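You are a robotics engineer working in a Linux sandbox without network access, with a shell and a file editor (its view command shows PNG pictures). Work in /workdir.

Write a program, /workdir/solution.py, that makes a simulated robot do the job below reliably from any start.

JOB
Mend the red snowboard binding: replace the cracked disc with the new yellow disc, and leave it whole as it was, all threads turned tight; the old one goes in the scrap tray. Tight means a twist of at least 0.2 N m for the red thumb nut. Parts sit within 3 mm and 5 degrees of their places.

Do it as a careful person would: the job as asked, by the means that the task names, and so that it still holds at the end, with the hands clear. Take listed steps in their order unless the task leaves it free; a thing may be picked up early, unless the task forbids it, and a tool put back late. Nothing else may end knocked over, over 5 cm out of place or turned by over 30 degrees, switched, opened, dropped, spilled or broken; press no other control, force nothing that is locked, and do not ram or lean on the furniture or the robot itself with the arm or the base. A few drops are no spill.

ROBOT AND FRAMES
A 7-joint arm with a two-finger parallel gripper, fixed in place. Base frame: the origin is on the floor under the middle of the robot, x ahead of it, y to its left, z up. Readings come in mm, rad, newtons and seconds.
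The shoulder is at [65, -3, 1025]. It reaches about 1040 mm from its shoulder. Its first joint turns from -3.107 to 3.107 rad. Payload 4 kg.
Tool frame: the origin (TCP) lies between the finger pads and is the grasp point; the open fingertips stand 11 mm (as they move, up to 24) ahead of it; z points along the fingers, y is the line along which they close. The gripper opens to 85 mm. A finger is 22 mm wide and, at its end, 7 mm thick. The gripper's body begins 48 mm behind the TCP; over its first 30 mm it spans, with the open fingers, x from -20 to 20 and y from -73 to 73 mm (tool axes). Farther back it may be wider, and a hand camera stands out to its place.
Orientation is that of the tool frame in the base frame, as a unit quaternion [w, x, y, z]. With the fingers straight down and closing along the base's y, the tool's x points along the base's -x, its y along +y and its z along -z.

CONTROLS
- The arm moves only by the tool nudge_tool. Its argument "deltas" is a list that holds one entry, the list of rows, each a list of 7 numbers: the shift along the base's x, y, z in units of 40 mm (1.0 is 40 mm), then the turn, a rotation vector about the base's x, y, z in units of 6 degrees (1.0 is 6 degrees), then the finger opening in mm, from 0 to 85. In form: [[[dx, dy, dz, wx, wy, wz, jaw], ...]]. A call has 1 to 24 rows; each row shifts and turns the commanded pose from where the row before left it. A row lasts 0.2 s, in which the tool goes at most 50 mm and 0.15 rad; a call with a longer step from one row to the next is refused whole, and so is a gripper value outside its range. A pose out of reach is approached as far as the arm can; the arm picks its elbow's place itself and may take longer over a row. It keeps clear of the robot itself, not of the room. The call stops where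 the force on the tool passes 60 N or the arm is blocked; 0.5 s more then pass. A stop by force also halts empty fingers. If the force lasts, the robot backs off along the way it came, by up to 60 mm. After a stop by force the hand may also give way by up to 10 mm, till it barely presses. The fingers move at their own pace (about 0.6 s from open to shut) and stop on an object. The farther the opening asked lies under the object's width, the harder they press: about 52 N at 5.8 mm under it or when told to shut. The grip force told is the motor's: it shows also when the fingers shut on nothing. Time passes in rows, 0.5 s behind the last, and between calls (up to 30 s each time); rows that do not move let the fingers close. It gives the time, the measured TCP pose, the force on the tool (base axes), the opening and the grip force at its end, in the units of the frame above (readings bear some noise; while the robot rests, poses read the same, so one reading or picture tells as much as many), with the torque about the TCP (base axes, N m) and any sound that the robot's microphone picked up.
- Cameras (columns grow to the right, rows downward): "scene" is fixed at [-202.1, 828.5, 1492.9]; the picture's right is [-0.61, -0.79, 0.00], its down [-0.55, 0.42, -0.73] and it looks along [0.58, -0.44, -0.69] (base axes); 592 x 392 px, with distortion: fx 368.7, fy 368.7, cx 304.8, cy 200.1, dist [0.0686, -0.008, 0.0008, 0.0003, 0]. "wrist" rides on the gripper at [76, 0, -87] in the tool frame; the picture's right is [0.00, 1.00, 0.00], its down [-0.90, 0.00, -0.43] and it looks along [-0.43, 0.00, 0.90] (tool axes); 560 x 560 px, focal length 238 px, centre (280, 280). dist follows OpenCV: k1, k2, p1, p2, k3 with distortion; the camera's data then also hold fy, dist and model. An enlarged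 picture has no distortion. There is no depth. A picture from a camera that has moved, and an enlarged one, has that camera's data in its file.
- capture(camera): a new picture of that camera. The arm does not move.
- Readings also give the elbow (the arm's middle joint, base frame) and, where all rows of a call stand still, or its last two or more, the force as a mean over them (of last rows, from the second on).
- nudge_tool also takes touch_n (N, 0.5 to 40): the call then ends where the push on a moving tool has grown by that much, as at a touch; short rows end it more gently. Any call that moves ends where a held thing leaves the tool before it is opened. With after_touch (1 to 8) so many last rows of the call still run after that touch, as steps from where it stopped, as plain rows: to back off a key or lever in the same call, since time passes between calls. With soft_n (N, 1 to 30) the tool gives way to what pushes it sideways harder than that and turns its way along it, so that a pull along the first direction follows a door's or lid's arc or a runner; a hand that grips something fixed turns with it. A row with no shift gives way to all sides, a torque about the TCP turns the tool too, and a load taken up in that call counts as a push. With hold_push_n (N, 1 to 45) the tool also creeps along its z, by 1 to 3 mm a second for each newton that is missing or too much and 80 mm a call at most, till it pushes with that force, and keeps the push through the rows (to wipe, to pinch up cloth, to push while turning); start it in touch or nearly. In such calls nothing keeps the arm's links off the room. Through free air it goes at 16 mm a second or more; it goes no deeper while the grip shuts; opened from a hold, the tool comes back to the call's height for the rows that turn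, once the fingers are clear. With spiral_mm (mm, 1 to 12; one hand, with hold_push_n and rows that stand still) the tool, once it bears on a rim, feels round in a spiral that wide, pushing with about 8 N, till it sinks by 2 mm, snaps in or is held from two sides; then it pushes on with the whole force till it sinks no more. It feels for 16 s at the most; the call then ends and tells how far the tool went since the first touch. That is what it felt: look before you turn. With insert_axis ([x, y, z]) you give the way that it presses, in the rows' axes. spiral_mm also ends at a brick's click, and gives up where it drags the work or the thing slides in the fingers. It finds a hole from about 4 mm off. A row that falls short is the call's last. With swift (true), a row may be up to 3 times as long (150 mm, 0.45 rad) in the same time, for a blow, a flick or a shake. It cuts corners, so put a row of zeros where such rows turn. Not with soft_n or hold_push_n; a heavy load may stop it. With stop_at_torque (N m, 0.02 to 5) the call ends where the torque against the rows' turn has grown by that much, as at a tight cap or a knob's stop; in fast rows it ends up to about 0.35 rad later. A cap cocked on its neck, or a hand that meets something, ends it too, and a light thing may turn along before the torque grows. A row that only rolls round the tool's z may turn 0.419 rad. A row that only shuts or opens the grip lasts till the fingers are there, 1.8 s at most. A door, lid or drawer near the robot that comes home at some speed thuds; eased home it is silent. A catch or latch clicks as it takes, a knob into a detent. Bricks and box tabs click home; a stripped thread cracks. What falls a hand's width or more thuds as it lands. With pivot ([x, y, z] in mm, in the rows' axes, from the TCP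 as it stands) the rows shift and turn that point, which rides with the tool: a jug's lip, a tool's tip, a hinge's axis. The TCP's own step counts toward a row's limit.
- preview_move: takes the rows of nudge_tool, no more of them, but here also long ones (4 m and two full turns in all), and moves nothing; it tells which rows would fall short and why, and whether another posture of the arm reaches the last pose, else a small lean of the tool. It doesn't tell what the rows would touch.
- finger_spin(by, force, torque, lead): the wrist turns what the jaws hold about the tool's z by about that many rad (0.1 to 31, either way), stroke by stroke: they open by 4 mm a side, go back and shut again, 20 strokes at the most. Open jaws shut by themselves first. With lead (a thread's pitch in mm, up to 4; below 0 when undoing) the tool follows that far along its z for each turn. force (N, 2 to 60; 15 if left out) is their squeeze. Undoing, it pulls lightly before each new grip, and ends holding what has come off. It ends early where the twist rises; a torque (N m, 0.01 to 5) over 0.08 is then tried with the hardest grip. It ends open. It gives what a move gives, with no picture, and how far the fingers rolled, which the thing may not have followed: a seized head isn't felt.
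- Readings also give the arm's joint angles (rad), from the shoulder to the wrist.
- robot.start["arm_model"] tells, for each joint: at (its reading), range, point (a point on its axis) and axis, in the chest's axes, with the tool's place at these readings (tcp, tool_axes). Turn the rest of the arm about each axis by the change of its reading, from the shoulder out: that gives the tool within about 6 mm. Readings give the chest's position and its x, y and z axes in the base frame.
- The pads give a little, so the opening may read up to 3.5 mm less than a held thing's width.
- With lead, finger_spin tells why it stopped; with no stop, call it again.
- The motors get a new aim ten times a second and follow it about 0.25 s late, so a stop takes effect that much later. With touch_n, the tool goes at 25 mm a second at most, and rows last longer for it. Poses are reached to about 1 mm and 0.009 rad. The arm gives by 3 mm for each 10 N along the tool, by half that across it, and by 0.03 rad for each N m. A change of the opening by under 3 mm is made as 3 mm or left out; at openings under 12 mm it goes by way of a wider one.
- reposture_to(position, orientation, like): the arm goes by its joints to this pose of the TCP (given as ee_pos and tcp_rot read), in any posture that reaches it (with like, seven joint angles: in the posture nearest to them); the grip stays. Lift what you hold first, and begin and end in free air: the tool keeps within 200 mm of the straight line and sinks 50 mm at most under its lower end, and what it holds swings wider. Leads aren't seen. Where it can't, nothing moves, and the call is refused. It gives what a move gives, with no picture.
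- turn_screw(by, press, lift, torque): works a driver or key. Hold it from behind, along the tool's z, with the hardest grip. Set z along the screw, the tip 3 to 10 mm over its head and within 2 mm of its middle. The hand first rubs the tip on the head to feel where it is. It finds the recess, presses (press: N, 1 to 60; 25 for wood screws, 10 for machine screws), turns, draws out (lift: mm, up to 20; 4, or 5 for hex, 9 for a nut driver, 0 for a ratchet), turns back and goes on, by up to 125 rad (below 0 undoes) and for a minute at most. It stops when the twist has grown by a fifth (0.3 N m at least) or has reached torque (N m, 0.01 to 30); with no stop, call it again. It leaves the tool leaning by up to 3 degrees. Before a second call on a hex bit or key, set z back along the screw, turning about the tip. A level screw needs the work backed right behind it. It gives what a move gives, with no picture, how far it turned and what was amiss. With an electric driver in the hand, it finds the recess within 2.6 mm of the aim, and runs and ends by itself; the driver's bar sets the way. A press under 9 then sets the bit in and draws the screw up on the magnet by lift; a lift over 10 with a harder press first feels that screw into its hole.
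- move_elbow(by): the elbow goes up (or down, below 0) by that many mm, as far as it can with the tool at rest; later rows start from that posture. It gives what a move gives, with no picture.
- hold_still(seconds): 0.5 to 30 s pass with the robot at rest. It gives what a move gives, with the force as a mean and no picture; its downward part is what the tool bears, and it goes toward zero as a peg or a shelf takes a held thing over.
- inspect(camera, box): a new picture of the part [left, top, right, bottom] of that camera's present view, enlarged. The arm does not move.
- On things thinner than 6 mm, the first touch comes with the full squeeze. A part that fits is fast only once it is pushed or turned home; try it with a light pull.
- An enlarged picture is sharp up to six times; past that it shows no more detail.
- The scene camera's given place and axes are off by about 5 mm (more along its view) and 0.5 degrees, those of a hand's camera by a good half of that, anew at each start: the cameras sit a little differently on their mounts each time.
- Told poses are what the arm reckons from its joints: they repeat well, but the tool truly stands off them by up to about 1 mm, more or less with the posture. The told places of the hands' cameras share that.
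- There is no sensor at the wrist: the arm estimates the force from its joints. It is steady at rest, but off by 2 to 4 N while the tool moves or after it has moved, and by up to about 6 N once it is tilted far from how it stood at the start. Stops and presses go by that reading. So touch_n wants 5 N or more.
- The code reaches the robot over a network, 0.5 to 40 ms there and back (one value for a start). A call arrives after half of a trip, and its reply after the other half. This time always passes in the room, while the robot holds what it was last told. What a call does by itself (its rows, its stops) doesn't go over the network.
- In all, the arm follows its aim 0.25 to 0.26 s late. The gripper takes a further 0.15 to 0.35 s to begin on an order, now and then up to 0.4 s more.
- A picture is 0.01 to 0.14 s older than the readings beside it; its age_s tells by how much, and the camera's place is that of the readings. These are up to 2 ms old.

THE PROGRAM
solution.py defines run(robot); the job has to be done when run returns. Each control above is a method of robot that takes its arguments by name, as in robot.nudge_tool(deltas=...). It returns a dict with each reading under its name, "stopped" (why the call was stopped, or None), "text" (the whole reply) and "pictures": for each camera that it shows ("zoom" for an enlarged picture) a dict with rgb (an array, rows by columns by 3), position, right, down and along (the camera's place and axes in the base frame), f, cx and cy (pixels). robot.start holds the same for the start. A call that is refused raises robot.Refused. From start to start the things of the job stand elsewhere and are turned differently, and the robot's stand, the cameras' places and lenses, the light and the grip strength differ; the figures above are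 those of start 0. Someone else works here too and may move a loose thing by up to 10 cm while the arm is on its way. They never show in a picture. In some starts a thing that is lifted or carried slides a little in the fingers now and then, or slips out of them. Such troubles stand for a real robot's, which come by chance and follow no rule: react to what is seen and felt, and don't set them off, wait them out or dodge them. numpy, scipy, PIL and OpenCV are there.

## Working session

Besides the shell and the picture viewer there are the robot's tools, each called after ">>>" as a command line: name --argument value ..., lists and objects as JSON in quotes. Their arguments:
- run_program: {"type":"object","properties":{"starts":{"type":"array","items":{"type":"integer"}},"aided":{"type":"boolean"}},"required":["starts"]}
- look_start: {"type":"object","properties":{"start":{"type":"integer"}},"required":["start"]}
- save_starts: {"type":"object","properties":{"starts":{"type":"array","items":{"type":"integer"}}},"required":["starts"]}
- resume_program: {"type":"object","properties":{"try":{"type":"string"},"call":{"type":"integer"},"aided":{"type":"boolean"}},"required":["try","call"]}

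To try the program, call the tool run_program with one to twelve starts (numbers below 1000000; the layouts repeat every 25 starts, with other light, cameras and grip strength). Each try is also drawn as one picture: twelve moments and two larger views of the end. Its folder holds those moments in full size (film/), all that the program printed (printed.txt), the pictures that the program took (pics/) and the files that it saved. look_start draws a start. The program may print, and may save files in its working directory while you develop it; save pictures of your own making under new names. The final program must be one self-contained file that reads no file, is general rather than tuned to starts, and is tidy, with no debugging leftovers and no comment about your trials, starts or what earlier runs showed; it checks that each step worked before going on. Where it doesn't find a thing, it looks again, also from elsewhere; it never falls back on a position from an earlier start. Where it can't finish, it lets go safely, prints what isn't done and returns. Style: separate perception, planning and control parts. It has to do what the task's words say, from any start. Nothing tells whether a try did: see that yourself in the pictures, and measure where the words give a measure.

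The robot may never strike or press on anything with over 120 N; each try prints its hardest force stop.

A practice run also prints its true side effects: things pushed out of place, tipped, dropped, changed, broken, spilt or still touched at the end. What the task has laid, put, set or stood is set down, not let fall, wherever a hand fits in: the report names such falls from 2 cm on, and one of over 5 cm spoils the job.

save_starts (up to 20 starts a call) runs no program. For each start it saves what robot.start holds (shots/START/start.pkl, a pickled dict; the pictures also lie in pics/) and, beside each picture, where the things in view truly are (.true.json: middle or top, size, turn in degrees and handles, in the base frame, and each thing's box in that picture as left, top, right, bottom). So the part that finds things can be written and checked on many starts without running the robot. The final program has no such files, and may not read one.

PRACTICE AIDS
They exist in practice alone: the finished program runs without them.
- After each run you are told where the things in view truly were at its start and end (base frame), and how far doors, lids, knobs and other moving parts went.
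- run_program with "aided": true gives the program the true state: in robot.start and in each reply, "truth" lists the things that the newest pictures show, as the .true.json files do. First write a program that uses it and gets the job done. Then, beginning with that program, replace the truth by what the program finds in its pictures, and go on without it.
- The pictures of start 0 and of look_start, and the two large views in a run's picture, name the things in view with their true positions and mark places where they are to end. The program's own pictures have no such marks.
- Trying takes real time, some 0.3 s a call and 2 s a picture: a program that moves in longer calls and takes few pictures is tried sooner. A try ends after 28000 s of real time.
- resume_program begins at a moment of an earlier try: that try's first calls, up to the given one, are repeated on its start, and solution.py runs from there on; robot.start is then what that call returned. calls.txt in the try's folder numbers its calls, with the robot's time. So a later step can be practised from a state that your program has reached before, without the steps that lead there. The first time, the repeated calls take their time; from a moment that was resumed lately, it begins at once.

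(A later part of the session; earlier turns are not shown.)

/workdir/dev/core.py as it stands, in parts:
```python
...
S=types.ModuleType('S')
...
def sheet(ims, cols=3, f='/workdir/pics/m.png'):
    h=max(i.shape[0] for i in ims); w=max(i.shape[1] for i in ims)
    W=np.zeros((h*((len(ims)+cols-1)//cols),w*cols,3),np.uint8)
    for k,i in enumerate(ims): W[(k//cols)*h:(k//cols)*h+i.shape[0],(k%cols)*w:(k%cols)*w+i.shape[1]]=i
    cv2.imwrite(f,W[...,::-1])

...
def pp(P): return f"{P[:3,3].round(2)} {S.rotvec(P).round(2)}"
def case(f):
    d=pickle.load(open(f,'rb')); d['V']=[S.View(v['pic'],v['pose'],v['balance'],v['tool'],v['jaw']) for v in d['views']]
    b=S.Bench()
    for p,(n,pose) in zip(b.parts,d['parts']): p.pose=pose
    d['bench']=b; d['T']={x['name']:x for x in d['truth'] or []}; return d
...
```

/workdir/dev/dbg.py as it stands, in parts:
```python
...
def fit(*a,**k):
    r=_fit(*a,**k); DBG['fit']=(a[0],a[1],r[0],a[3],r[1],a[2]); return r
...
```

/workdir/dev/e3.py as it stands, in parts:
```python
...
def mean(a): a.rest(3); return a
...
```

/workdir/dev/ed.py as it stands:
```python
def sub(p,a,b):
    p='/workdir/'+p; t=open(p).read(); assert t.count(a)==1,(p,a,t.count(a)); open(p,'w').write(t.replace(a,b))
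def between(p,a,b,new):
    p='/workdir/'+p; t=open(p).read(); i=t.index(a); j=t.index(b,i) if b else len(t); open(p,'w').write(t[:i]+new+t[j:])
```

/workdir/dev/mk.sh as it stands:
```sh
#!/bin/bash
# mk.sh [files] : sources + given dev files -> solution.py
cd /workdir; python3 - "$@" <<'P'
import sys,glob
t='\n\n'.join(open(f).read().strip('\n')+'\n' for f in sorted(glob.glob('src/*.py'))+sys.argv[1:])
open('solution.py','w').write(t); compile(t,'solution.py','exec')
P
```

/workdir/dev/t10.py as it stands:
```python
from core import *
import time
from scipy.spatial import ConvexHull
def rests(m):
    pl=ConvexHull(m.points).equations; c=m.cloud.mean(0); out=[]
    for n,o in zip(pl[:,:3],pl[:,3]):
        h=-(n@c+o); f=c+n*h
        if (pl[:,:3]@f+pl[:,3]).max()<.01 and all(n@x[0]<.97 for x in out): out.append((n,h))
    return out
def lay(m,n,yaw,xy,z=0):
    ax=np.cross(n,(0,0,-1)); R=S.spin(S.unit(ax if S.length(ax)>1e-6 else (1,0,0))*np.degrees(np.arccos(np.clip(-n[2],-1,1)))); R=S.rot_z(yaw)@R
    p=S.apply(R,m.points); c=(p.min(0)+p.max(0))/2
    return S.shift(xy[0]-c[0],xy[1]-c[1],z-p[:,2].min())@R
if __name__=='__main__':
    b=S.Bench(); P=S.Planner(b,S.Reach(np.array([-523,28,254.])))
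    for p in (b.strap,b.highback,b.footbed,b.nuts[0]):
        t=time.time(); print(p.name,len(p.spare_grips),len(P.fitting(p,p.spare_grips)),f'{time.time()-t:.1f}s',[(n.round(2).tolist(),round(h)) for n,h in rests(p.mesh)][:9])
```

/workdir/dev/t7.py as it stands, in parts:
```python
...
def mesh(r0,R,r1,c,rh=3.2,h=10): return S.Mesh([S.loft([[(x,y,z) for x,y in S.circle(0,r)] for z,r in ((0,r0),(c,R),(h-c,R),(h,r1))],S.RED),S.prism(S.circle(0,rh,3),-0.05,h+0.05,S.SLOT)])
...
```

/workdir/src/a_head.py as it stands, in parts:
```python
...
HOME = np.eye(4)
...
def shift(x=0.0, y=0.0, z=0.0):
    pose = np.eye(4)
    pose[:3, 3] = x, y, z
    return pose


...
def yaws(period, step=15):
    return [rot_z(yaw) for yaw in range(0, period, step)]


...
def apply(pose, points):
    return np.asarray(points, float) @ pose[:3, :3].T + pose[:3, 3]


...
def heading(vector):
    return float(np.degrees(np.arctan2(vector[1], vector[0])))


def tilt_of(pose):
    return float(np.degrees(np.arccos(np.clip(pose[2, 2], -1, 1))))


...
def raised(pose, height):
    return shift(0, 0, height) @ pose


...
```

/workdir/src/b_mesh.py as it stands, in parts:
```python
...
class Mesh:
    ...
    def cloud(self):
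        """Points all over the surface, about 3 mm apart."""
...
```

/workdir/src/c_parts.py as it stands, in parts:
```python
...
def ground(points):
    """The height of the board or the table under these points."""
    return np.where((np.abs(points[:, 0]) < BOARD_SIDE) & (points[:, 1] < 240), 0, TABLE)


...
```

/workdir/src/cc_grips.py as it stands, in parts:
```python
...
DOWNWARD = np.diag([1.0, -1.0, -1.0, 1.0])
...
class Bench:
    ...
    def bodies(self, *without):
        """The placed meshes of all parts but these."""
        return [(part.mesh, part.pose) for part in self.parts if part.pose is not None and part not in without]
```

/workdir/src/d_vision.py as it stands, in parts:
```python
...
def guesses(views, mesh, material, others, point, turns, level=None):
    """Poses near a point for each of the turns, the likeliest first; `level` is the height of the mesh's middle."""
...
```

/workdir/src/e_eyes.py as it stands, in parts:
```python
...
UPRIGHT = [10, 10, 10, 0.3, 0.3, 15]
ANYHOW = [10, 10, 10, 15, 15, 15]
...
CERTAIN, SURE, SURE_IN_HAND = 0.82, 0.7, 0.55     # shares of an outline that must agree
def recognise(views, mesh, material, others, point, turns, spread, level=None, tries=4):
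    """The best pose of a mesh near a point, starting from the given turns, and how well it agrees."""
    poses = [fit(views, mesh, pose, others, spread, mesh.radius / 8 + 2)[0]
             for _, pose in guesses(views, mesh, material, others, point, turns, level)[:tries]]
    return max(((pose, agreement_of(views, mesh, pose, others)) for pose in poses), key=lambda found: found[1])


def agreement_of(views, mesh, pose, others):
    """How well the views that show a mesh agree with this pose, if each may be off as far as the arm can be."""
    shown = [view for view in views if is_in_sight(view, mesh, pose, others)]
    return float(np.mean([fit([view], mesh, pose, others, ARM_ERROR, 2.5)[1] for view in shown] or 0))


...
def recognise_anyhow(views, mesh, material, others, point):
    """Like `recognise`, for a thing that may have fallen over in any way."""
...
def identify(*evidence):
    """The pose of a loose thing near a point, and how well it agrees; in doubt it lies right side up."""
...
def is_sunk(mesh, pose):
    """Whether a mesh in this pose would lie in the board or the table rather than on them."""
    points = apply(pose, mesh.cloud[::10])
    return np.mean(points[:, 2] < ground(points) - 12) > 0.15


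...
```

```bash
sleep 420; tail -n +68 /tmp/t22_new.log | tr -s ' ' | cut -c1-110; pgrep -f t22.py
```

```text
022_start37/031 cracked disc a=0.97 err=[-0.1 0.6 0.2] tilt=0/0 near=1 4s
022_start5/016 highback a=0.92 err=[-0.6 -0.5 -0.1] tilt=81/81 near=24 27s
022_start5/052 thumb nut a=0.88 err=[-0.7 -0.2 -0.3] tilt=0/0 near=1 3s
022_start54/043 thumb nut a=0.00 err=[-7.8 -1.4 21.3] tilt=0/0 near=0 26s
022_start54/045 thumb nut a=0.47 err=[281.1 133.5 -26.3] tilt=65/0 near=313 28s
022_start54/048 thumb nut a=0.41 err=[281.5 330.7 17.6] tilt=0/0 near=461 27s
022_start54/051 thumb nut a=0.72 err=[ 22. 315.4 29.6] tilt=76/0 near=300 26s
022_start6/021 footbed a=0.46 err=[-136.3 1.6 -0.2] tilt=25/26 near=51 26s
022_start6/023 footbed a=0.12 err=[328.2 54. 58.2] tilt=0/26 near=294 23s
022_start6/025 footbed a=0.92 err=[ 1.2 0.7 -2. ] tilt=25/26 near=61 26s
022_start6/030 footbed a=0.93 err=[1.5 0.1 1.2] tilt=26/26 near=46 31s
022_start6/076 highback a=0.93 err=[ 1.3 -1. 1.5] tilt=81/81 near=23 28s
022_start6/088 strap a=0.72 err=[0.6 0. 0.4] tilt=76/79 near=24 31s
022_start7/020 footbed a=0.26 err=[266.5 155.2 22.3] tilt=25/0 near=401 31s
022_start7/022 footbed a=0.53 err=[-137.8 -1.2 -0.4] tilt=0/0 near=68 32s
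022_start7/024 footbed a=0.18 err=[406.1 18.9 43.5] tilt=0/0 near=320 28s
022_start7/026 footbed a=0.81 err=[ 0.3 -0.3 -1.1] tilt=0/0 near=54 33s
022_start7/049 yellow disc a=0.96 err=[ 0.6 -0.3 1.1] tilt=0/0 near=14 6s
022_start7/081 strap a=0.82 err=[-0.7 -0.2 -1.3] tilt=51/52 near=22 34s
022_start7/085 strap a=0.83 err=[-0.7 -0.1 -0.9] tilt=51/52 near=19 34s
022_start7/088 strap a=0.83 err=[-0.5 0.2 -1. ] tilt=51/52 near=20 33s
022_start7/092 strap a=0.84 err=[-0.6 0.2 -1.7] tilt=51/52 near=20 33s
022_start7/095 strap a=0.85 err=[-0.2 -0.4 -0.7] tilt=51/52 near=20 34s
022_start7/099 strap a=0.83 err=[-0.2 -0.6 -0.6] tilt=51/52 near=15 33s
022_start8/018 highback a=0.41 err=[219.1 -79.5 -28.4] tilt=14/81 near=221 29s
022_start8/020 highback a=0.88 err=[-1.5 -0.8 -0. ] tilt=81/81 near=26 30s
022_start8/028 highback a=0.93 err=[-1.3 0.1 -0.1] tilt=81/81 near=24 35s
022_start8/085 strap a=0.73 err=[-0.6 -0.8 -0.5] tilt=81/83 near=25 42s
022_start9/016 highback a=0.93 err=[0.2 1. 0. ] tilt=81/81 near=24 34s
022_start9/051 yellow disc a=0.95 err=[-0.3 0.2 -0.1] tilt=2/4 near=35 7s
5969
5971
5972
```

```bash
pgrep -f t22.py; tail -n +98 /tmp/t22_new.log | tr -s ' ' | cut -c1-110; cd /workdir/runs; for k in 022_start1/059 022_start54/051 022_start54/043 022_start11/094 022_start6/088 022_start8/085 022_start7/026; do d=${k%/*}; n=${k#*/}; echo $k; grep -A1 "recognise $n" $d/log.txt | cut -c1-120; done
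```

```text
023_start0/024 thumb nut a=0.96 err=[0.7 0.3 0.1] tilt=44/44 near=8 37s
023_start0/050 thumb nut a=0.37 err=[303. 258. -15.5] tilt=120/0 near=406 32s
023_start0/054 thumb nut a=0.96 err=[ 0.5 -0.1 0. ] tilt=0/0 near=5 4s
023_start1/037 cracked disc a=0.93 err=[-0.3 0.5 0.6] tilt=22/23 near=2 44s
023_start1/049 cracked disc a=0.96 err=[-0.1 2. -2.4] tilt=157/23 near=2 42s
023_start1/053 cracked disc a=0.94 err=[0.6 0.2 1.5] tilt=1/0 near=14 5s
023_start3/030 cracked disc a=0.97 err=[-0.3 0.1 -0.7] tilt=0/0 near=1 5s
023_start3/033 cracked disc a=0.98 err=[-0.1 -0.2 -0.4] tilt=0/0 near=1 5s
023_start3/051 thumb nut a=0.90 err=[-0.1 -0.4 -0.5] tilt=0/45 near=11 3s
023_start3/054 thumb nut a=0.90 err=[ 0.1 -0.3 -0.9] tilt=0/45 near=11 3s
023_start5/042 cracked disc a=0.96 err=[ 0.5 -0.7 0.2] tilt=20/20 near=5 39s
023_start5/054 cracked disc a=0.95 err=[ 0.7 -2. -4.4] tilt=160/20 near=5 39s
023_start5/058 cracked disc a=0.95 err=[ 0.7 -2.3 -4.4] tilt=161/20 near=5 38s
023_start5/062 cracked disc a=0.89 err=[ 0.3 -0.7 -0.1] tilt=1/0 near=10 4s
023_start5/095 footbed a=0.64 err=[-129.1 1.1 -0.7] tilt=3/0 near=57 28s
023_start5/097 footbed a=0.95 err=[0.3 0. 0.3] tilt=0/0 near=53 5s
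023_start5/110 strap a=0.89 err=[ 0.6 -0.2 -1.4] tilt=0/0 near=36 4s
023_start54/037 yellow disc a=0.97 err=[0.5 0.6 1. ] tilt=0/0 near=15 4s
023_start54/063 highback a=0.94 err=[1. 0.4 0.4] tilt=0/0 near=40 4s
023_start77/008 yellow disc a=0.95 err=[ 0.1 -1.2 0.5] tilt=1/0 near=15 5s
023_start79/038 yellow disc a=0.97 err=[-0.5 0. 0.3] tilt=0/0 near=14 4s
023_start79/071 thumb nut a=0.96 err=[-0.8 0.4 0.6] tilt=90/90 near=10 28s
023_start81/008 yellow disc a=0.90 err=[-1.6 1.3 1.7] tilt=1/0 near=15 4s
023_start83/008 yellow disc a=0.96 err=[-0.6 0.3 -4.3] tilt=0/0 near=13 4s
023_start83/012 yellow disc a=0.95 err=[-0.4 -0.1 -5.9] tilt=0/0 near=37 4s
023_start9/038 yellow disc a=0.97 err=[ 0.8 0.5 -0.2] tilt=0/0 near=4 5s
022_start1/059
[813]   recognise 059 [-45. 117.   5.] [-113.7  98.7  -5. ][ 0. -0. 12.7] 0.68 4s
[813]   recognise 060 [-45. 117.   5.] [-39.1 96.8 -18.1][ 94.6  -9.9 -117.6] 0.88 4s
022_start54/051
[616]    recognise 051 [ 64. 121.  34.] [ 62.3 143.6 20.7][ 0.  -0. -45.7] 0.25 4s
[616]    recognise 052 [ 64. 121.  34.] [ 62.7 140.3 33.3][-14.8 -76.2 17.7] 0.71 2s
022_start54/043
[502]    recognise 043 [  36. -175.    5.] [ 28. -176.8  21.3][ 0.  0. 89.3] 0.0 3s
[502]    recognise 044 [  36. -175.    5.] [ 29.6 -173.2  28.7][-163.8 -28.8  30.6] 0.06 2s
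022_start11/094
[1276]    recognise 094 [ 227. -152.  -10.] [ 262.7 -131.4 -117.8][-0. -0. 59.9] 0.2 4s
[1276]    recognise 095 [ 227. -152.  -10.] [288.7 -93.4  4. ][ 28.3 -72.6 37.2] 0.71 5s
022_start6/088
[1252]    recognise 088 [ 186. -140.  -10.] [ 220.4 -121.7 -117.7][ 0. -0.1 41.7] 0.16 3s
[1252]    recognise 089 [ 186. -140.  -10.] [ 247.6 -107.1 -63.1][ 96.6  23.9 -123. ] 0.72 4s
022_start8/085
[1100]    recognise 085 [ 230. -199.  -10.] [ 269. -210.3 -118.6][ -0.  0. -25.] 0.15 3s
[1100]    recognise 086 [ 230. -199.  -10.] [ 300.5 -219.4 -55.7][-106.7  10.5 124.3] 0.7 3s
022_start7/026
[262]   recognise 026 [58. -5. 10.] [0.2 0. 0.9][ 0.1 -0.  0.3] 0.72 5s
[262]   recognise 027 [58. -5. 10.] [-2.3 3.4 6.8][ 4.9 5.1 -1. ] 0.7 7s
```

```bash
cd /workdir/dev; grep -A3 "recognise 051\|recognise 054" ../runs/023_start3/log.txt | cut -c1-170; python3 - <<'P'
from core import *
d=case('../runs/023_start5/054_rec.pkl'); b=d['bench']; p=b.old_disc; ev=(d['V'],p.mesh,p.material,b.bodies(),d['point'])
fallen=case('../runs/023_start5/055_rec.pkl')['pose']
lean=S.shift(*-fallen[:3,3])@fallen@S.DOWNWARD
G=S.guesses(*ev,[lean@t for t in S.yaws(360,8)])
ims=[]
for s,g in G[:12]:
    pose=S.fit(d['V'],p.mesh,g,b.bodies(),S.ANYHOW,p.mesh.radius/8+2)[0]
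    print(round(s,3),round(S.heading(g[:3,0])),pp(pose),round(S.agreement_of(d['V'],p.mesh,pose,b.bodies()),2))
print(d['T']['cracked disc'], S.heading(d['frame'][:3,0]))
ims=[cv2.imread(f'../runs/{n}.jpg')[...,::-1] for n in ('023_start5/055_rec','023_start3/051_rec')]
ims=[cv2.resize(i,None,fx=330/i.shape[0],fy=330/i.shape[0]) for i in ims]
sheet([np.hstack(ims)],1)
P
```

```text
[641]   recognise 051 [ 17. -45.  10.] [ 17.1 -43.3 15.3][-0.4 0.3 -0.5] 0.85 4s
[641]  found [ 17.1 -43.3 15.3][ 0.1  0.6 131.5] TRUTH-err [-0.1 -0.4 -0.5] dyaw 15.4 tilt 0.5/45
[641]  STOPOVER thumb nut [ 17.1 -43.3 15.3][ 0.1  0.6 131.5] -> ('[ -15. -120.  0.][ 0.  0. 150.]', '[-10.  -1.8 27.9][-14.6 167.4  1.5]', 35) 15s
[658]   confirm thumb nut 052 False 0.42 moved [0.6 2.6] [ 17.1 -42.7 15.3][ 0.1  0.5 134. ] TRUTH-err [-0.1 -0.4 -0.5] dyaw 15.4 tilt 0.5/45
--
[674]    recognise 054 [ 17. -44.  10.] [ 17.4 -43.1 14.9][ -0.3  0.1 146.8] 0.82 2s
[674]    recognise 055 [ 17. -44.  10.] [ 17.3 -46.6 16.5][-32.5 37.6 93.5] 0.93 2s
[674]   found [ 17.3 -46.6 16.5][-23.  49.6 123.1] TRUTH-err [ 0.  -0.3 -0.7] dyaw 24.3 tilt 44.0/45
[674]  take False cost 35 p=[-50.8  37.9  96.7] l=[-49. -41.] f=-51 F=[ 0.  2. -0.] w=85.2 goal [ -15. -120.  0.][ 0.  0. 150.]
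0.947 29 [-76.24 350.57 -17.13] [-19.34   5.45  30.93] 0.92
0.947 -147 [-76.24 350.56 -17.13] [  -7.28  -25.68 -146.78] 0.91
0.946 -154 [-76.24 350.57 -17.12] [  -7.27  -25.71 -146.83] 0.91
0.945 37 [-76.24 350.57 -17.14] [-19.31   5.47  31.  ] 0.92
0.945 22 [-76.24 350.57 -17.13] [-19.35   5.41  30.8 ] 0.92
0.944 -139 [-76.22 350.54 -17.17] [  -7.55  -25.38 -146.27] 0.91
0.943 112 [-76.23 350.6  -17.09] [-12.37  19.35 113.7 ] 0.85
0.943 -72 [-76.24 350.6  -17.08] [-16.87 -11.34 -66.27] 0.84
0.943 -162 [-76.22 350.53 -17.19] [  -5.95  -26.44 -153.05] 0.86
0.943 -131 [-76.23 350.54 -17.17] [ -10.35  -22.27 -128.95] 0.86
0.943 -170 [-76.22 350.54 -17.18] [  -2.64  -28.96 -167.5 ] 0.84
0.943 -177 [-76.23 350.53 -17.19] [  -1.01  -30.11 -174.  ] 0.85
{'name': 'cracked disc', 'centre': [75.0, 689.0, 763.0], 'size': [88.0, 88.0, 16.0], 'yaw': -12.0, 'tilt': 20, 'foot_top_z': [735.0, 791.0]} 44.62325904250089
```

View /workdir/pics/m.png

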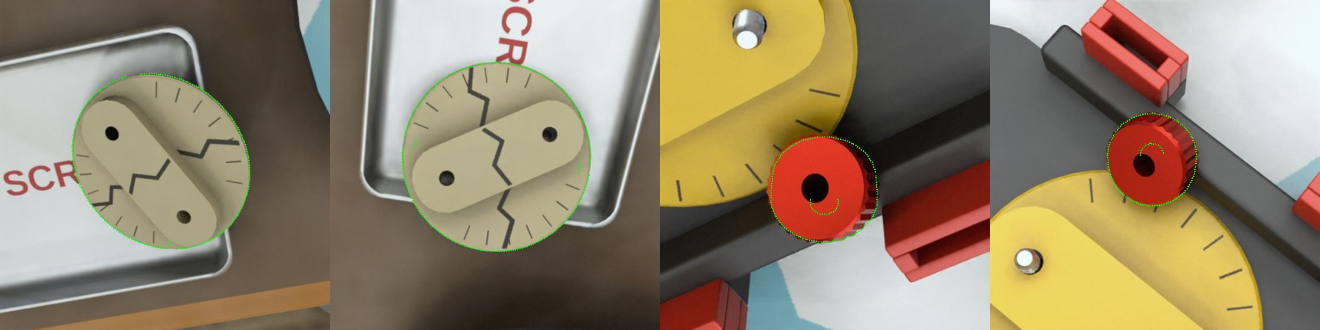

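```bash
cd /workdir/dev; python3 - <<'P'
from ed import *
between('src/e_eyes.py','def identify(','def is_sunk(','''def identify(views, mesh, material, others, point):
    """The pose of a loose thing near a point, and how well it agrees; in doubt it lies right side up."""
    evidence = views, mesh, material, others, point
    pose, agreement = recognise(*evidence, yaws(360, 8), UPRIGHT, tries=6)
    gap = heights_over_ground(mesh, pose).min()
    stands = -8 < gap < 2.5
    upright = raised(pose, -gap * stands), agreement
    if stands and agreement > CERTAIN:
        return upright
    fallen = recognise_anyhow(*evidence)
    lean = shift(*-fallen[0][:3, 3]) @ fallen[0] @ (HOME if tilt_of(fallen[0]) < 90 else DOWNWARD)
    leaning = recognise(*evidence, [lean @ turn for turn in yaws(360, 8)], ANYHOW)
    doubts = 0, 0.04, 0.04 if tilt_of(fallen[0]) < 135 else 0.09
    return max(zip((upright, leaning, fallen), doubts), key=lambda pair: pair[0][1] - pair[1])[0]


def heights_over_ground(mesh, pose):
    points = apply(pose, mesh.cloud[::10])
    return points[:, 2] - ground(points)


''')
between('src/e_eyes.py','''    points = apply(pose, mesh.cloud[::10])
    return np.mean(points[:, 2] < ground''','def distinct','''    return np.mean(heights_over_ground(mesh, pose) < -12) > 0.15


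''')
P
export OMP_NUM_THREADS=1 OPENBLAS_NUM_THREADS=1; timeout 560 python3 t22.py x '023_start(1|3|5|83|81)/.*(disc|nut)|020_|022_start1/098|022_start2/012|021_start3/017|023_start5/(097|110)|023_start54/063' | tr -s ' '
```

```text
26
020_start37/048 thumb nut a=0.82 err=[-0.3 -0. -0.3] tilt=0/0 near=3 3s
020_start5/030 cracked disc a=0.97 err=[ 0.7 -0.4 -1. ] tilt=0/0 near=0 4s
020_start54/048 thumb nut a=0.87 err=[0.2 0.4 0.2] tilt=0/0 near=2 3s
020_start59/039 yellow disc a=0.95 err=[-0.3 0.3 0.1] tilt=0/0 near=14 5s
020_start60/050 thumb nut a=0.93 err=[ 0.6 -0.9 -0.7] tilt=0/0 near=2 3s
020_start62/046 thumb nut a=0.96 err=[ 0.2 -0.1 -0.3] tilt=0/0 near=2 3s
021_start3/017 highback a=0.92 err=[ 0.2 0.8 -0.3] tilt=2/2 near=55 31s
022_start1/098 strap a=0.90 err=[0.7 0.1 0.9] tilt=175/175 near=19 32s
022_start2/012 strap a=0.87 err=[-0.1 -0.2 -3.2] tilt=1/2 near=11 4s
023_start1/037 cracked disc a=0.93 err=[-0.3 0.5 0.6] tilt=22/23 near=2 39s
023_start1/049 cracked disc a=0.93 err=[0.5 0.2 1.8] tilt=23/23 near=2 38s
023_start1/053 cracked disc a=0.94 err=[0.6 0.2 0.4] tilt=1/0 near=14 5s
023_start3/030 cracked disc a=0.97 err=[-0.3 0.1 -1.4] tilt=0/0 near=1 4s
023_start3/033 cracked disc a=0.98 err=[-0.1 -0.2 -1.3] tilt=0/0 near=1 5s
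023_start3/051 thumb nut a=0.96 err=[-0.3 -0.5 -0.8] tilt=45/45 near=11 29s
023_start3/054 thumb nut a=0.96 err=[ 0. -0.3 -0.7] tilt=44/45 near=11 29s
023_start5/042 cracked disc a=0.96 err=[ 0.5 -0.7 0.2] tilt=20/20 near=5 39s
023_start5/054 cracked disc a=0.92 err=[ 0.7 -0.3 0. ] tilt=20/20 near=5 38s
023_start5/058 cracked disc a=0.90 err=[ 0.7 -0.7 -0. ] tilt=19/20 near=5 38s
023_start5/062 cracked disc a=0.89 err=[ 0.3 -0.7 -0.1] tilt=1/0 near=10 40s
023_start5/097 footbed a=0.95 err=[0.3 0. 0.4] tilt=0/0 near=53 5s
023_start5/110 strap a=0.89 err=[ 0.6 -0.2 -1.5] tilt=0/0 near=36 4s
023_start54/063 highback a=0.94 err=[ 1. 0.4 -0.9] tilt=0/0 near=40 4s
023_start81/008 yellow disc a=0.90 err=[-1.6 1.3 -0.7] tilt=1/0 near=15 4s
023_start83/008 yellow disc a=0.96 err=[-0.6 0.3 -1. ] tilt=0/0 near=13 4s
023_start83/012 yellow disc a=0.95 err=[-0.4 -0.1 -1. ] tilt=0/0 near=37 4s
```

```bash
cd /workdir/dev; export OMP_NUM_THREADS=1 OPENBLAS_NUM_THREADS=1; (timeout 550 python3 t13.py 1 nut 60 2 > /tmp/a.log 2>&1 &) ; timeout 280 python3 t13.py 2 footbed 16 2 > /tmp/b.log 2>&1; timeout 260 python3 t13.py 3 strap 16 2 >> /tmp/b.log 2>&1; cat /tmp/a.log /tmp/b.log | cut -c1-200
```

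```text
footbed bad 0 of 16 {1: 11, 2: 5}
strap bad 0 of 16 {1: 16}
```

```bash
sleep 120; cat /tmp/a.log | cut -c1-220; pgrep -f t13.py; cd /workdir/dev; cat t11.py | head -50
```

```text
BAD [-622.  -72.] [ -37. -166.] -7  25s
6209
6211
from t10 import *
rng=np.random.default_rng(int(sys.argv[1])); name=sys.argv[2]
for trial in range(int(sys.argv[3])):
    post=np.array([[-523,28,254.],[-622,-72,254],[-455,-80,254],[-572,-122,254]][trial%4])
    b=S.Bench(); P=S.Planner(b,S.Reach(post))
    b.new_disc.pose=S.shift(100,340,-32.5); b.tray.pose=S.shift(-70,400,-32)
    p=getattr(b,name) if name!='nut' else b.nuts[0]
    if name!='strap': b.strap.pose=b.strap.park; b.strap.fast=False
    if name=='nut':
        for q in (b.highback,b.footbed): q.pose=q.park; q.fast=False
    R=[r for r in rests(p.mesh) if abs(r[0][2])<(.7 if name!='nut' else .1)]; n=R[rng.integers(len(R))][0]
    room=S.Room(b.bodies(p))
    while True:
        pose=lay(p.mesh,n,rng.uniform(0,360) if rng.random()<.4 else rng.normal(0,15),(rng.uniform(-40,40),rng.uniform(-190,-100)))
        c=S.apply(pose,p.mesh.cloud)
        if room.misses(c[c[:,2]>5],2): break
    p.pose=pose; out=[]; t=time.time(); goals=[p.park] if trial%2 else [p.home]
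    for k in range(4):
        r=P.transfer(p,p.pose,goals,p.grips)
        if r: out.append(f'direct {r.cost:.0f}'); break
        r=P.stopover(p,goals)
        if r is None: out.append('NONE'); break
        out.append(f"-> {S.apply(r.goal,p.mesh.middle).round()} tilt {S.tilt_of(r.goal):.0f} leans {S.tilt_of(p.pose@r.grip.pose@S.DOWNWARD):.0f}/{S.tilt_of(r.goal@r.grip.pose@S.DOWNWARD):.0f} w{r.grip.width} c{r.cost:.0f}"); p.pose=r.goal
        if any(r.goal is g for g in goals): break
    print(post[:2],n.round(1),S.apply(pose,p.mesh.middle).round(),out,f'{time.time()-t:.0f}s',flush=True)
```

```bash
cat /tmp/a.log | cut -c1-200; pkill -f t13.py; cd /workdir; awk 'length>120{print FILENAME": "FNR}' src/*.py; python3 -m pyflakes --version 2>/dev/null; dev/mk.sh dev/dbg.py; cp -r src bak/src_026
```

```text
BAD [-622.  -72.] [ -37. -166.] -7  25s
```

>>> run_program --starts '[0,54,79,83,81,102,103,105,107,110,111,112]' --aided true

```text
start 0: the program ran to its end; ended at 983 s after 686 calls; force stops 0; side effects: none; picture: runs/026_start0/film.png
truly, at the start (base frame, mm): red baseplate middle [452.0, 353.0, 788.0], turned -45.0 degrees; yellow disc middle [465.0, 607.0, 748.0], turned -120.0 degrees; red-striped footbed middle [452.0, 353.0, 792.0], turned -45.0 degrees; red highback middle [497.0, 398.0, 849.0], turned -45.0 degrees; red strap middle [424.0, 325.0, 829.0], turned -45.0 degrees; cracked disc middle [449.0, 350.0, 781.0], turned -45.0 degrees; bind scrap top [113.0, 580.0, 744.0], turned -45.0 degrees; scrap tray middle [113.0, 580.0, 752.0], turned -45.0 degrees
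truly, at the end (base frame, mm): red baseplate middle [452.0, 353.0, 788.0], turned -45.0 degrees; yellow disc middle [449.0, 350.0, 781.0], turned 135.0 degrees; red-striped footbed middle [452.0, 353.0, 792.0], turned -45.0 degrees; red highback middle [497.0, 398.0, 849.0], turned -45.0 degrees; red strap middle [424.0, 325.0, 829.0], turned -45.0 degrees; cracked disc middle [113.0, 581.0, 752.0], turned -15.0 degrees; bind scrap top [113.0, 580.0, 744.0], turned -45.0 degrees; blue strap middle [651.0, 99.0, 829.0], turned -45.0 degrees; blue highback middle [723.0, 172.0, 849.0], turned -45.0 degrees; blue-striped footbed middle [678.0, 127.0, 792.0], turned -45.0 degrees; blue baseplate middle [678.0, 127.0, 788.0], turned -45.0 degrees; green disc middle [675.0, 124.0, 781.0], turned -45.0 degrees; leaflet middle [618.0, 708.0, 873.0], turned -47.0 degrees; scrap tray middle [113.0, 580.0, 752.0], turned -45.0 degrees
The binding is mended and the cracked disc lies in the scrap tray.
real 4549 cpu 44

start 54: the program ran to its end; ended at 928 s after 642 calls; force stops 0; side effects: none; picture: runs/026_start54/film.png
truly, at the start (base frame, mm): red baseplate middle [487.0, 318.0, 788.0], turned -45.0 degrees; yellow disc middle [387.0, 669.0, 748.0], turned -69.0 degrees; red-striped footbed middle [487.0, 318.0, 792.0], turned -45.0 degrees; red highback middle [532.0, 363.0, 849.0], turned -45.0 degrees; red strap middle [460.0, 290.0, 829.0], turned -45.0 degrees; cracked disc middle [484.0, 315.0, 781.0], turned -45.0 degrees; bind scrap top [148.0, 545.0, 744.0], turned -45.0 degrees
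truly, at the end (base frame, mm): red baseplate middle [487.0, 318.0, 788.0], turned -45.0 degrees; yellow disc middle [484.0, 315.0, 781.0], turned -45.0 degrees; red-striped footbed middle [487.0, 318.0, 792.0], turned -45.0 degrees; red highback middle [532.0, 363.0, 849.0], turned -45.0 degrees; red strap middle [459.0, 290.0, 829.0], turned -45.0 degrees; cracked disc middle [148.0, 546.0, 752.0], turned -15.0 degrees; bind scrap top [148.0, 545.0, 744.0], turned -45.0 degrees; blue strap middle [686.0, 64.0, 829.0], turned -45.0 degrees; blue highback middle [759.0, 137.0, 849.0], turned -45.0 degrees; blue-striped footbed middle [714.0, 92.0, 792.0], turned -45.0 degrees; blue baseplate middle [713.0, 91.0, 788.0], turned -45.0 degrees; green disc middle [711.0, 89.0, 781.0], turned -45.0 degrees; leaflet middle [731.0, 600.0, 873.0], turned -43.0 degrees; scrap tray middle [148.0, 545.0, 752.0], turned -45.0 degrees
The binding is mended and the cracked disc lies in the scrap tray.
real 4249 cpu 41

start 79: the program ran to its end; ended at 1083 s after 746 calls; force stops 0; side effects: none; picture: runs/026_start79/film.png
truly, at the start (base frame, mm): red baseplate middle [487.0, 318.0, 788.0], turned -45.0 degrees; yellow disc middle [387.0, 669.0, 748.0], turned -69.0 degrees; red-striped footbed middle [487.0, 318.0, 792.0], turned -45.0 degrees; red highback middle [532.0, 363.0, 849.0], turned -45.0 degrees; red strap middle [460.0, 290.0, 829.0], turned -45.0 degrees; cracked disc middle [484.0, 315.0, 781.0], turned -45.0 degrees; bind scrap top [148.0, 545.0, 744.0], turned -45.0 degrees; scrap tray middle [148.0, 545.0, 752.0], turned -45.0 degrees
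truly, at the end (base frame, mm): red baseplate middle [487.0, 318.0, 788.0], turned -45.0 degrees; yellow disc middle [484.0, 315.0, 781.0], turned -45.0 degrees; red-striped footbed middle [487.0, 318.0, 792.0], turned -45.0 degrees; red highback middle [532.0, 363.0, 849.0], turned -45.0 degrees; red strap middle [460.0, 290.0, 829.0], turned -45.0 degrees; cracked disc middle [149.0, 544.0, 752.0], turned -15.0 degrees; bind scrap top [148.0, 545.0, 744.0], turned -45.0 degrees; blue strap middle [686.0, 64.0, 829.0], turned -45.0 degrees; blue highback middle [759.0, 137.0, 849.0], turned -45.0 degrees; blue-striped footbed middle [714.0, 92.0, 792.0], turned -45.0 degrees; blue baseplate middle [713.0, 91.0, 788.0], turned -45.0 degrees; green disc middle [711.0, 89.0, 781.0], turned -45.0 degrees; leaflet middle [731.0, 600.0, 873.0], turned -43.0 degrees
The binding is mended and the cracked disc lies in the scrap tray.
real 4687 cpu 129

start 83: the program ran to its end; ended at 980 s after 709 calls; force stops 0; side effects: none; picture: runs/026_start83/film.png
truly, at the start (base frame, mm): red baseplate middle [452.0, 424.0, 788.0], turned -45.0 degrees; yellow disc middle [265.0, 786.0, 748.0], turned 152.0 degrees; red-striped footbed middle [452.0, 424.0, 792.0], turned -45.0 degrees; red highback middle [497.0, 469.0, 849.0], turned -45.0 degrees; red strap middle [424.0, 396.0, 829.0], turned -45.0 degrees; cracked disc middle [449.0, 421.0, 781.0], turned -45.0 degrees; bind scrap top [113.0, 651.0, 744.0], turned -45.0 degrees; scrap tray middle [113.0, 651.0, 752.0], turned -45.0 degrees
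truly, at the end (base frame, mm): red baseplate middle [452.0, 424.0, 788.0], turned -45.0 degrees; yellow disc middle [449.0, 420.0, 781.0], turned 135.0 degrees; red-striped footbed middle [452.0, 424.0, 792.0], turned -45.0 degrees; red highback middle [497.0, 469.0, 849.0], turned -45.0 degrees; red strap middle [424.0, 396.0, 829.0], turned -45.0 degrees; cracked disc middle [109.0, 654.0, 752.0], turned -15.0 degrees; bind scrap top [113.0, 651.0, 744.0], turned -45.0 degrees; blue strap middle [651.0, 170.0, 829.0], turned -45.0 degrees; blue highback middle [723.0, 243.0, 849.0], turned -45.0 degrees; blue-striped footbed middle [678.0, 198.0, 792.0], turned -45.0 degrees; blue baseplate middle [678.0, 197.0, 788.0], turned -45.0 degrees; green disc middle [675.0, 195.0, 781.0], turned -45.0 degrees; leaflet middle [704.0, 683.0, 873.0], turned -33.0 degrees
The binding is mended and the cracked disc lies in the scrap tray.
real 4710 cpu 43

start 81: the program ran to its end; ended at 990 s after 661 calls; force stops 0; side effects: none; picture: runs/026_start81/film.png
truly, at the start (base frame, mm): red baseplate middle [487.0, 459.0, 788.0], turned -45.0 degrees; yellow disc middle [380.0, 792.0, 748.0], turned -98.0 degrees; red-striped footbed middle [487.0, 459.0, 792.0], turned -45.0 degrees; red highback middle [532.0, 504.0, 849.0], turned -45.0 degrees; red strap middle [460.0, 431.0, 829.0], turned -45.0 degrees; cracked disc middle [484.0, 456.0, 781.0], turned -45.0 degrees; bind scrap top [204.0, 701.0, 744.0], turned 140.0 degrees; blue strap middle [686.0, 205.0, 829.0], turned -45.0 degrees; blue-striped footbed middle [714.0, 233.0, 792.0], turned -45.0 degrees; green disc middle [711.0, 230.0, 781.0], turned -45.0 degrees; blue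 baseplate middle [713.0, 233.0, 788.0], turned -45.0 degrees
truly, at the end (base frame, mm): red baseplate middle [487.0, 459.0, 788.0], turned -45.0 degrees; yellow disc middle [485.0, 456.0, 781.0], turned -44.0 degrees; red-striped footbed middle [487.0, 459.0, 792.0], turned -45.0 degrees; red highback middle [533.0, 504.0, 849.0], turned -45.0 degrees; red strap middle [460.0, 431.0, 829.0], turned -45.0 degrees; cracked disc middle [204.0, 700.0, 752.0], turned -9.0 degrees; bind scrap top [204.0, 701.0, 744.0], turned 140.0 degrees; blue strap middle [686.0, 205.0, 829.0], turned -45.0 degrees; blue highback middle [759.0, 278.0, 849.0], turned -45.0 degrees; blue-striped footbed middle [714.0, 233.0, 792.0], turned -45.0 degrees; blue baseplate middle [713.0, 233.0, 788.0], turned -45.0 degrees; green disc middle [711.0, 230.0, 781.0], turned -45.0 degrees; leaflet middle [648.0, 815.0, 873.0], turned -52.0 degrees; scrap tray middle [204.0, 701.0, 752.0], turned 140.0 degrees
The binding is mended and the cracked disc lies in the scrap tray.
real 4636 cpu 41

start 102: the program ran to its end; ended at 942 s after 662 calls; force stops 0; side effects: none; picture: runs/026_start102/film.png
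truly, at the start (base frame, mm): red baseplate middle [346.0, 388.0, 788.0], turned -45.0 degrees; yellow disc middle [268.0, 772.0, 748.0], turned 26.0 degrees; red-striped footbed middle [346.0, 389.0, 792.0], turned -45.0 degrees; red highback middle [391.0, 434.0, 849.0], turned -45.0 degrees; red strap middle [318.0, 361.0, 829.0], turned -45.0 degrees; cracked disc middle [343.0, 385.0, 781.0], turned -45.0 degrees; blue strap middle [544.0, 134.0, 829.0], turned -45.0 degrees; blue-striped footbed middle [572.0, 162.0, 792.0], turned -45.0 degrees; blue highback middle [617.0, 207.0, 849.0], turned -45.0 degrees; green disc middle [569.0, 159.0, 781.0], turned -45.0 degrees; blue baseplate middle [572.0, 162.0, 788.0], turned -45.0 degrees
truly, at the end (base frame, mm): red baseplate middle [346.0, 388.0, 788.0], turned -45.0 degrees; yellow disc middle [343.0, 385.0, 781.0], turned 136.0 degrees; red-striped footbed middle [346.0, 389.0, 792.0], turned -45.0 degrees; red highback middle [391.0, 434.0, 849.0], turned -45.0 degrees; red strap middle [318.0, 361.0, 829.0], turned -45.0 degrees; cracked disc middle [69.0, 621.0, 752.0], turned 9.0 degrees; bind scrap top [66.0, 624.0, 744.0], turned -82.0 degrees; blue strap middle [544.0, 134.0, 829.0], turned -45.0 degrees; blue highback middle [617.0, 207.0, 849.0], turned -45.0 degrees; blue-striped footbed middle [572.0, 162.0, 792.0], turned -45.0 degrees; blue baseplate middle [572.0, 162.0, 788.0], turned -45.0 degrees; green disc middle [569.0, 159.0, 781.0], turned -45.0 degrees; scrap tray middle [66.0, 624.0, 752.0], turned -82.0 degrees
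The binding is mended and the cracked disc lies in the scrap tray.
real 4360 cpu 41

start 103: the program ran to its end; ended at 1033 s after 714 calls; force stops 0; side effects: none; picture: runs/026_start103/film.png
truly, at the start (base frame, mm): red baseplate middle [519.0, 80.0, 788.0], turned -90.0 degrees; yellow disc middle [631.0, 568.0, 748.0], turned -154.0 degrees; red-striped footbed middle [520.0, 80.0, 792.0], turned -90.0 degrees; red highback middle [583.0, 80.0, 849.0], turned -90.0 degrees; red strap middle [480.0, 80.0, 829.0], turned -90.0 degrees; cracked disc middle [515.0, 80.0, 781.0], turned -90.0 degrees; bind scrap top [440.0, 480.0, 744.0], turned -90.0 degrees; blue strap middle [480.0, -240.0, 829.0], turned -90.0 degrees; blue highback middle [583.0, -240.0, 849.0], turned -90.0 degrees; blue-striped footbed middle [519.0, -240.0, 792.0], turned -90.0 degrees; green disc middle [515.0, -240.0, 781.0], turned -90.0 degrees; blue baseplate middle [519.0, -240.0, 788.0], turned -90.0 degrees
truly, at the end (base frame, mm): red baseplate middle [519.0, 80.0, 788.0], turned -90.0 degrees; yellow disc middle [515.0, 79.0, 781.0], turned -89.0 degrees; red-striped footbed middle [520.0, 80.0, 792.0], turned -90.0 degrees; red highback middle [583.0, 80.0, 849.0], turned -90.0 degrees; red strap middle [480.0, 80.0, 829.0], turned -90.0 degrees; cracked disc middle [441.0, 480.0, 752.0], turned -30.0 degrees; bind scrap top [440.0, 480.0, 744.0], turned -90.0 degrees; blue strap middle [480.0, -240.0, 829.0], turned -90.0 degrees; blue highback middle [583.0, -240.0, 849.0], turned -90.0 degrees; blue-striped footbed middle [519.0, -240.0, 792.0], turned -90.0 degrees; blue baseplate middle [519.0, -240.0, 788.0], turned -90.0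 degrees; green disc middle [515.0, -240.0, 781.0], turned -90.0 degrees; leaflet middle [857.0, 276.0, 873.0], turned -88.0 degrees
The binding is mended and the cracked disc lies in the scrap tray.
real 4637 cpu 95

start 105: the program ran to its end; ended at 972 s after 702 calls; force stops 0; side effects: none; picture: runs/026_start105/film.png
truly, at the start (base frame, mm): red baseplate middle [381.0, 494.0, 788.0], turned -45.0 degrees; yellow disc middle [213.0, 836.0, 748.0], turned 109.0 degrees; red-striped footbed middle [381.0, 495.0, 792.0], turned -45.0 degrees; red highback middle [426.0, 540.0, 849.0], turned -45.0 degrees; red strap middle [353.0, 467.0, 829.0], turned -45.0 degrees; cracked disc middle [378.0, 492.0, 781.0], turned -45.0 degrees; bind scrap top [42.0, 721.0, 744.0], turned -45.0 degrees; blue strap middle [580.0, 241.0, 829.0], turned -45.0 degrees
truly, at the end (base frame, mm): red baseplate middle [381.0, 494.0, 788.0], turned -45.0 degrees; yellow disc middle [378.0, 491.0, 781.0], turned 135.0 degrees; red-striped footbed middle [381.0, 495.0, 792.0], turned -45.0 degrees; red highback middle [426.0, 540.0, 849.0], turned -45.0 degrees; red strap middle [354.0, 467.0, 829.0], turned -45.0 degrees; cracked disc middle [43.0, 721.0, 752.0], turned 15.0 degrees; bind scrap top [42.0, 721.0, 744.0], turned -45.0 degrees; blue strap middle [580.0, 241.0, 829.0], turned -45.0 degrees; blue highback middle [653.0, 313.0, 849.0], turned -45.0 degrees; blue-striped footbed middle [608.0, 268.0, 792.0], turned -45.0 degrees; blue baseplate middle [607.0, 268.0, 788.0], turned -45.0 degrees; green disc middle [605.0, 265.0, 781.0], turned -45.0 degrees; leaflet middle [492.0, 891.0, 873.0], turned -50.0 degrees
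The binding is mended and the cracked disc lies in the scrap tray.
real 4540 cpu 43

start 107: the program ran to its end; ended at 961 s after 665 calls; force stops 0; side effects: none; picture: runs/026_start107/film.png
truly, at the start (base frame, mm): red baseplate middle [452.0, 424.0, 788.0], turned -45.0 degrees; yellow disc middle [299.0, 824.0, 748.0], turned 141.0 degrees; red-striped footbed middle [452.0, 424.0, 792.0], turned -45.0 degrees; red highback middle [497.0, 469.0, 849.0], turned -45.0 degrees; red strap middle [424.0, 396.0, 829.0], turned -45.0 degrees; cracked disc middle [449.0, 421.0, 781.0], turned -45.0 degrees; bind scrap top [113.0, 651.0, 744.0], turned -45.0 degrees; blue strap middle [651.0, 170.0, 829.0], turned -45.0 degrees; blue-striped footbed middle [678.0, 198.0, 792.0], turned -45.0 degrees; green disc middle [675.0, 195.0, 781.0], turned -45.0 degrees; blue baseplate middle [678.0, 197.0, 788.0], turned -45.0 degrees; blue highback middle [723.0, 243.0, 849.0], turned -45.0 degrees
truly, at the end (base frame, mm): red baseplate middle [452.0, 424.0, 788.0], turned -45.0 degrees; yellow disc middle [448.0, 420.0, 781.0], turned 135.0 degrees; red-striped footbed middle [452.0, 424.0, 792.0], turned -45.0 degrees; red highback middle [497.0, 469.0, 849.0], turned -45.0 degrees; red strap middle [424.0, 396.0, 829.0], turned -45.0 degrees; cracked disc middle [114.0, 649.0, 752.0], turned -15.0 degrees; bind scrap top [113.0, 651.0, 744.0], turned -45.0 degrees; blue strap middle [651.0, 170.0, 829.0], turned -45.0 degrees; blue highback middle [723.0, 243.0, 849.0], turned -45.0 degrees; blue-striped footbed middle [678.0, 198.0, 792.0], turned -45.0 degrees; blue baseplate middle [678.0, 197.0, 788.0], turned -45.0 degrees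; green disc middle [675.0, 195.0, 781.0], turned -45.0 degrees; leaflet middle [641.0, 758.0, 873.0], turned -35.0 degrees; scrap tray middle [113.0, 651.0, 752.0], turned -45.0 degrees
The binding is mended and the cracked disc lies in the scrap tray.
real 4296 cpu 47

start 110: the program ran to its end; ended at 1004 s after 661 calls; force stops 0; side effects: none; picture: runs/026_start110/film.png
truly, at the start (base frame, mm): red baseplate middle [416.0, 459.0, 788.0], turned -45.0 degrees; yellow disc middle [306.0, 799.0, 748.0], turned -36.0 degrees; red-striped footbed middle [417.0, 459.0, 792.0], turned -45.0 degrees; red highback middle [462.0, 504.0, 849.0], turned -45.0 degrees; red strap middle [389.0, 431.0, 829.0], turned -45.0 degrees; cracked disc middle [414.0, 456.0, 781.0], turned -45.0 degrees; bind scrap top [78.0, 686.0, 744.0], turned -45.0 degrees; blue strap middle [615.0, 205.0, 829.0], turned -45.0 degrees; blue-striped footbed middle [643.0, 233.0, 792.0], turned -45.0 degrees; blue highback middle [688.0, 278.0, 849.0], turned -45.0 degrees; green disc middle [640.0, 230.0, 781.0], turned -45.0 degrees; blue baseplate middle [643.0, 233.0, 788.0], turned -45.0 degrees
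truly, at the end (base frame, mm): red baseplate middle [416.0, 459.0, 788.0], turned -45.0 degrees; yellow disc middle [413.0, 456.0, 781.0], turned -45.0 degrees; red-striped footbed middle [417.0, 459.0, 792.0], turned -45.0 degrees; red highback middle [462.0, 504.0, 849.0], turned -45.0 degrees; red strap middle [389.0, 431.0, 829.0], turned -45.0 degrees; cracked disc middle [76.0, 685.0, 752.0], turned -15.0 degrees; bind scrap top [78.0, 686.0, 744.0], turned -45.0 degrees; blue strap middle [615.0, 205.0, 829.0], turned -45.0 degrees; blue highback middle [688.0, 278.0, 849.0], turned -45.0 degrees; blue-striped footbed middle [643.0, 233.0, 792.0], turned -45.0 degrees; blue baseplate middle [643.0, 233.0, 788.0], turned -45.0 degrees; green disc middle [640.0, 230.0, 781.0], turned -45.0 degrees; leaflet middle [680.0, 729.0, 873.0], turned -36.0 degrees
The binding is mended and the cracked disc lies in the scrap tray.
real 4640 cpu 41

start 111: the program ran to its end; ended at 975 s after 694 calls; force stops 0; side effects: none; picture: runs/026_start111/film.png
truly, at the start (base frame, mm): red baseplate middle [452.0, 494.0, 788.0], turned -45.0 degrees; yellow disc middle [259.0, 832.0, 748.0], turned 171.0 degrees; red-striped footbed middle [452.0, 495.0, 792.0], turned -45.0 degrees; red highback middle [497.0, 540.0, 849.0], turned -45.0 degrees; red strap middle [424.0, 467.0, 829.0], turned -45.0 degrees; cracked disc middle [449.0, 491.0, 781.0], turned -45.0 degrees; bind scrap top [113.0, 721.0, 744.0], turned -45.0 degrees
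truly, at the end (base frame, mm): red baseplate middle [452.0, 494.0, 788.0], turned -45.0 degrees; yellow disc middle [449.0, 491.0, 781.0], turned 135.0 degrees; red-striped footbed middle [452.0, 495.0, 792.0], turned -45.0 degrees; red highback middle [497.0, 540.0, 849.0], turned -45.0 degrees; red strap middle [424.0, 467.0, 829.0], turned -45.0 degrees; cracked disc middle [111.0, 726.0, 752.0], turned -15.0 degrees; bind scrap top [113.0, 721.0, 744.0], turned -45.0 degrees; blue strap middle [651.0, 240.0, 829.0], turned -45.0 degrees; blue highback middle [723.0, 313.0, 849.0], turned -45.0 degrees; blue-striped footbed middle [678.0, 268.0, 792.0], turned -45.0 degrees; blue baseplate middle [678.0, 268.0, 788.0], turned -45.0 degrees; green disc middle [675.0, 265.0, 781.0], turned -45.0 degrees; leaflet middle [670.0, 795.0, 873.0], turned -59.0 degrees
The binding is mended and the cracked disc lies in the scrap tray.
real 4731 cpu 42

start 112: the program ran to its end; ended at 1044 s after 739 calls; force stops 0; side effects: none; picture: runs/026_start112/film.png
truly, at the start (base frame, mm): red baseplate middle [416.0, 459.0, 788.0], turned -45.0 degrees; yellow disc middle [202.0, 873.0, 748.0], turned -110.0 degrees; red-striped footbed middle [417.0, 459.0, 792.0], turned -45.0 degrees; red highback middle [462.0, 504.0, 849.0], turned -45.0 degrees; red strap middle [389.0, 431.0, 829.0], turned -45.0 degrees; cracked disc middle [414.0, 456.0, 781.0], turned -45.0 degrees; bind scrap top [78.0, 686.0, 744.0], turned -45.0 degrees; scrap tray middle [78.0, 686.0, 752.0], turned -45.0 degrees
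truly, at the end (base frame, mm): red baseplate middle [416.0, 459.0, 788.0], turned -45.0 degrees; yellow disc middle [414.0, 456.0, 781.0], turned -45.0 degrees; red-striped footbed middle [417.0, 459.0, 792.0], turned -45.0 degrees; red highback middle [462.0, 504.0, 849.0], turned -45.0 degrees; red strap middle [389.0, 431.0, 829.0], turned -45.0 degrees; cracked disc middle [77.0, 687.0, 752.0], turned -15.0 degrees; bind scrap top [78.0, 686.0, 744.0], turned -45.0 degrees; blue strap middle [615.0, 205.0, 829.0], turned -45.0 degrees; leaflet middle [525.0, 754.0, 873.0], turned -55.0 degrees; blue highback middle [688.0, 278.0, 849.0], turned -45.0 degrees; blue-striped footbed middle [643.0, 233.0, 792.0], turned -45.0 degrees; blue baseplate middle [643.0, 233.0, 788.0], turned -45.0 degrees; green disc middle [640.0, 230.0, 781.0], turned -45.0 degrees
The binding is mended and the cracked disc lies in the scrap tray.
real 4555 cpu 66
```

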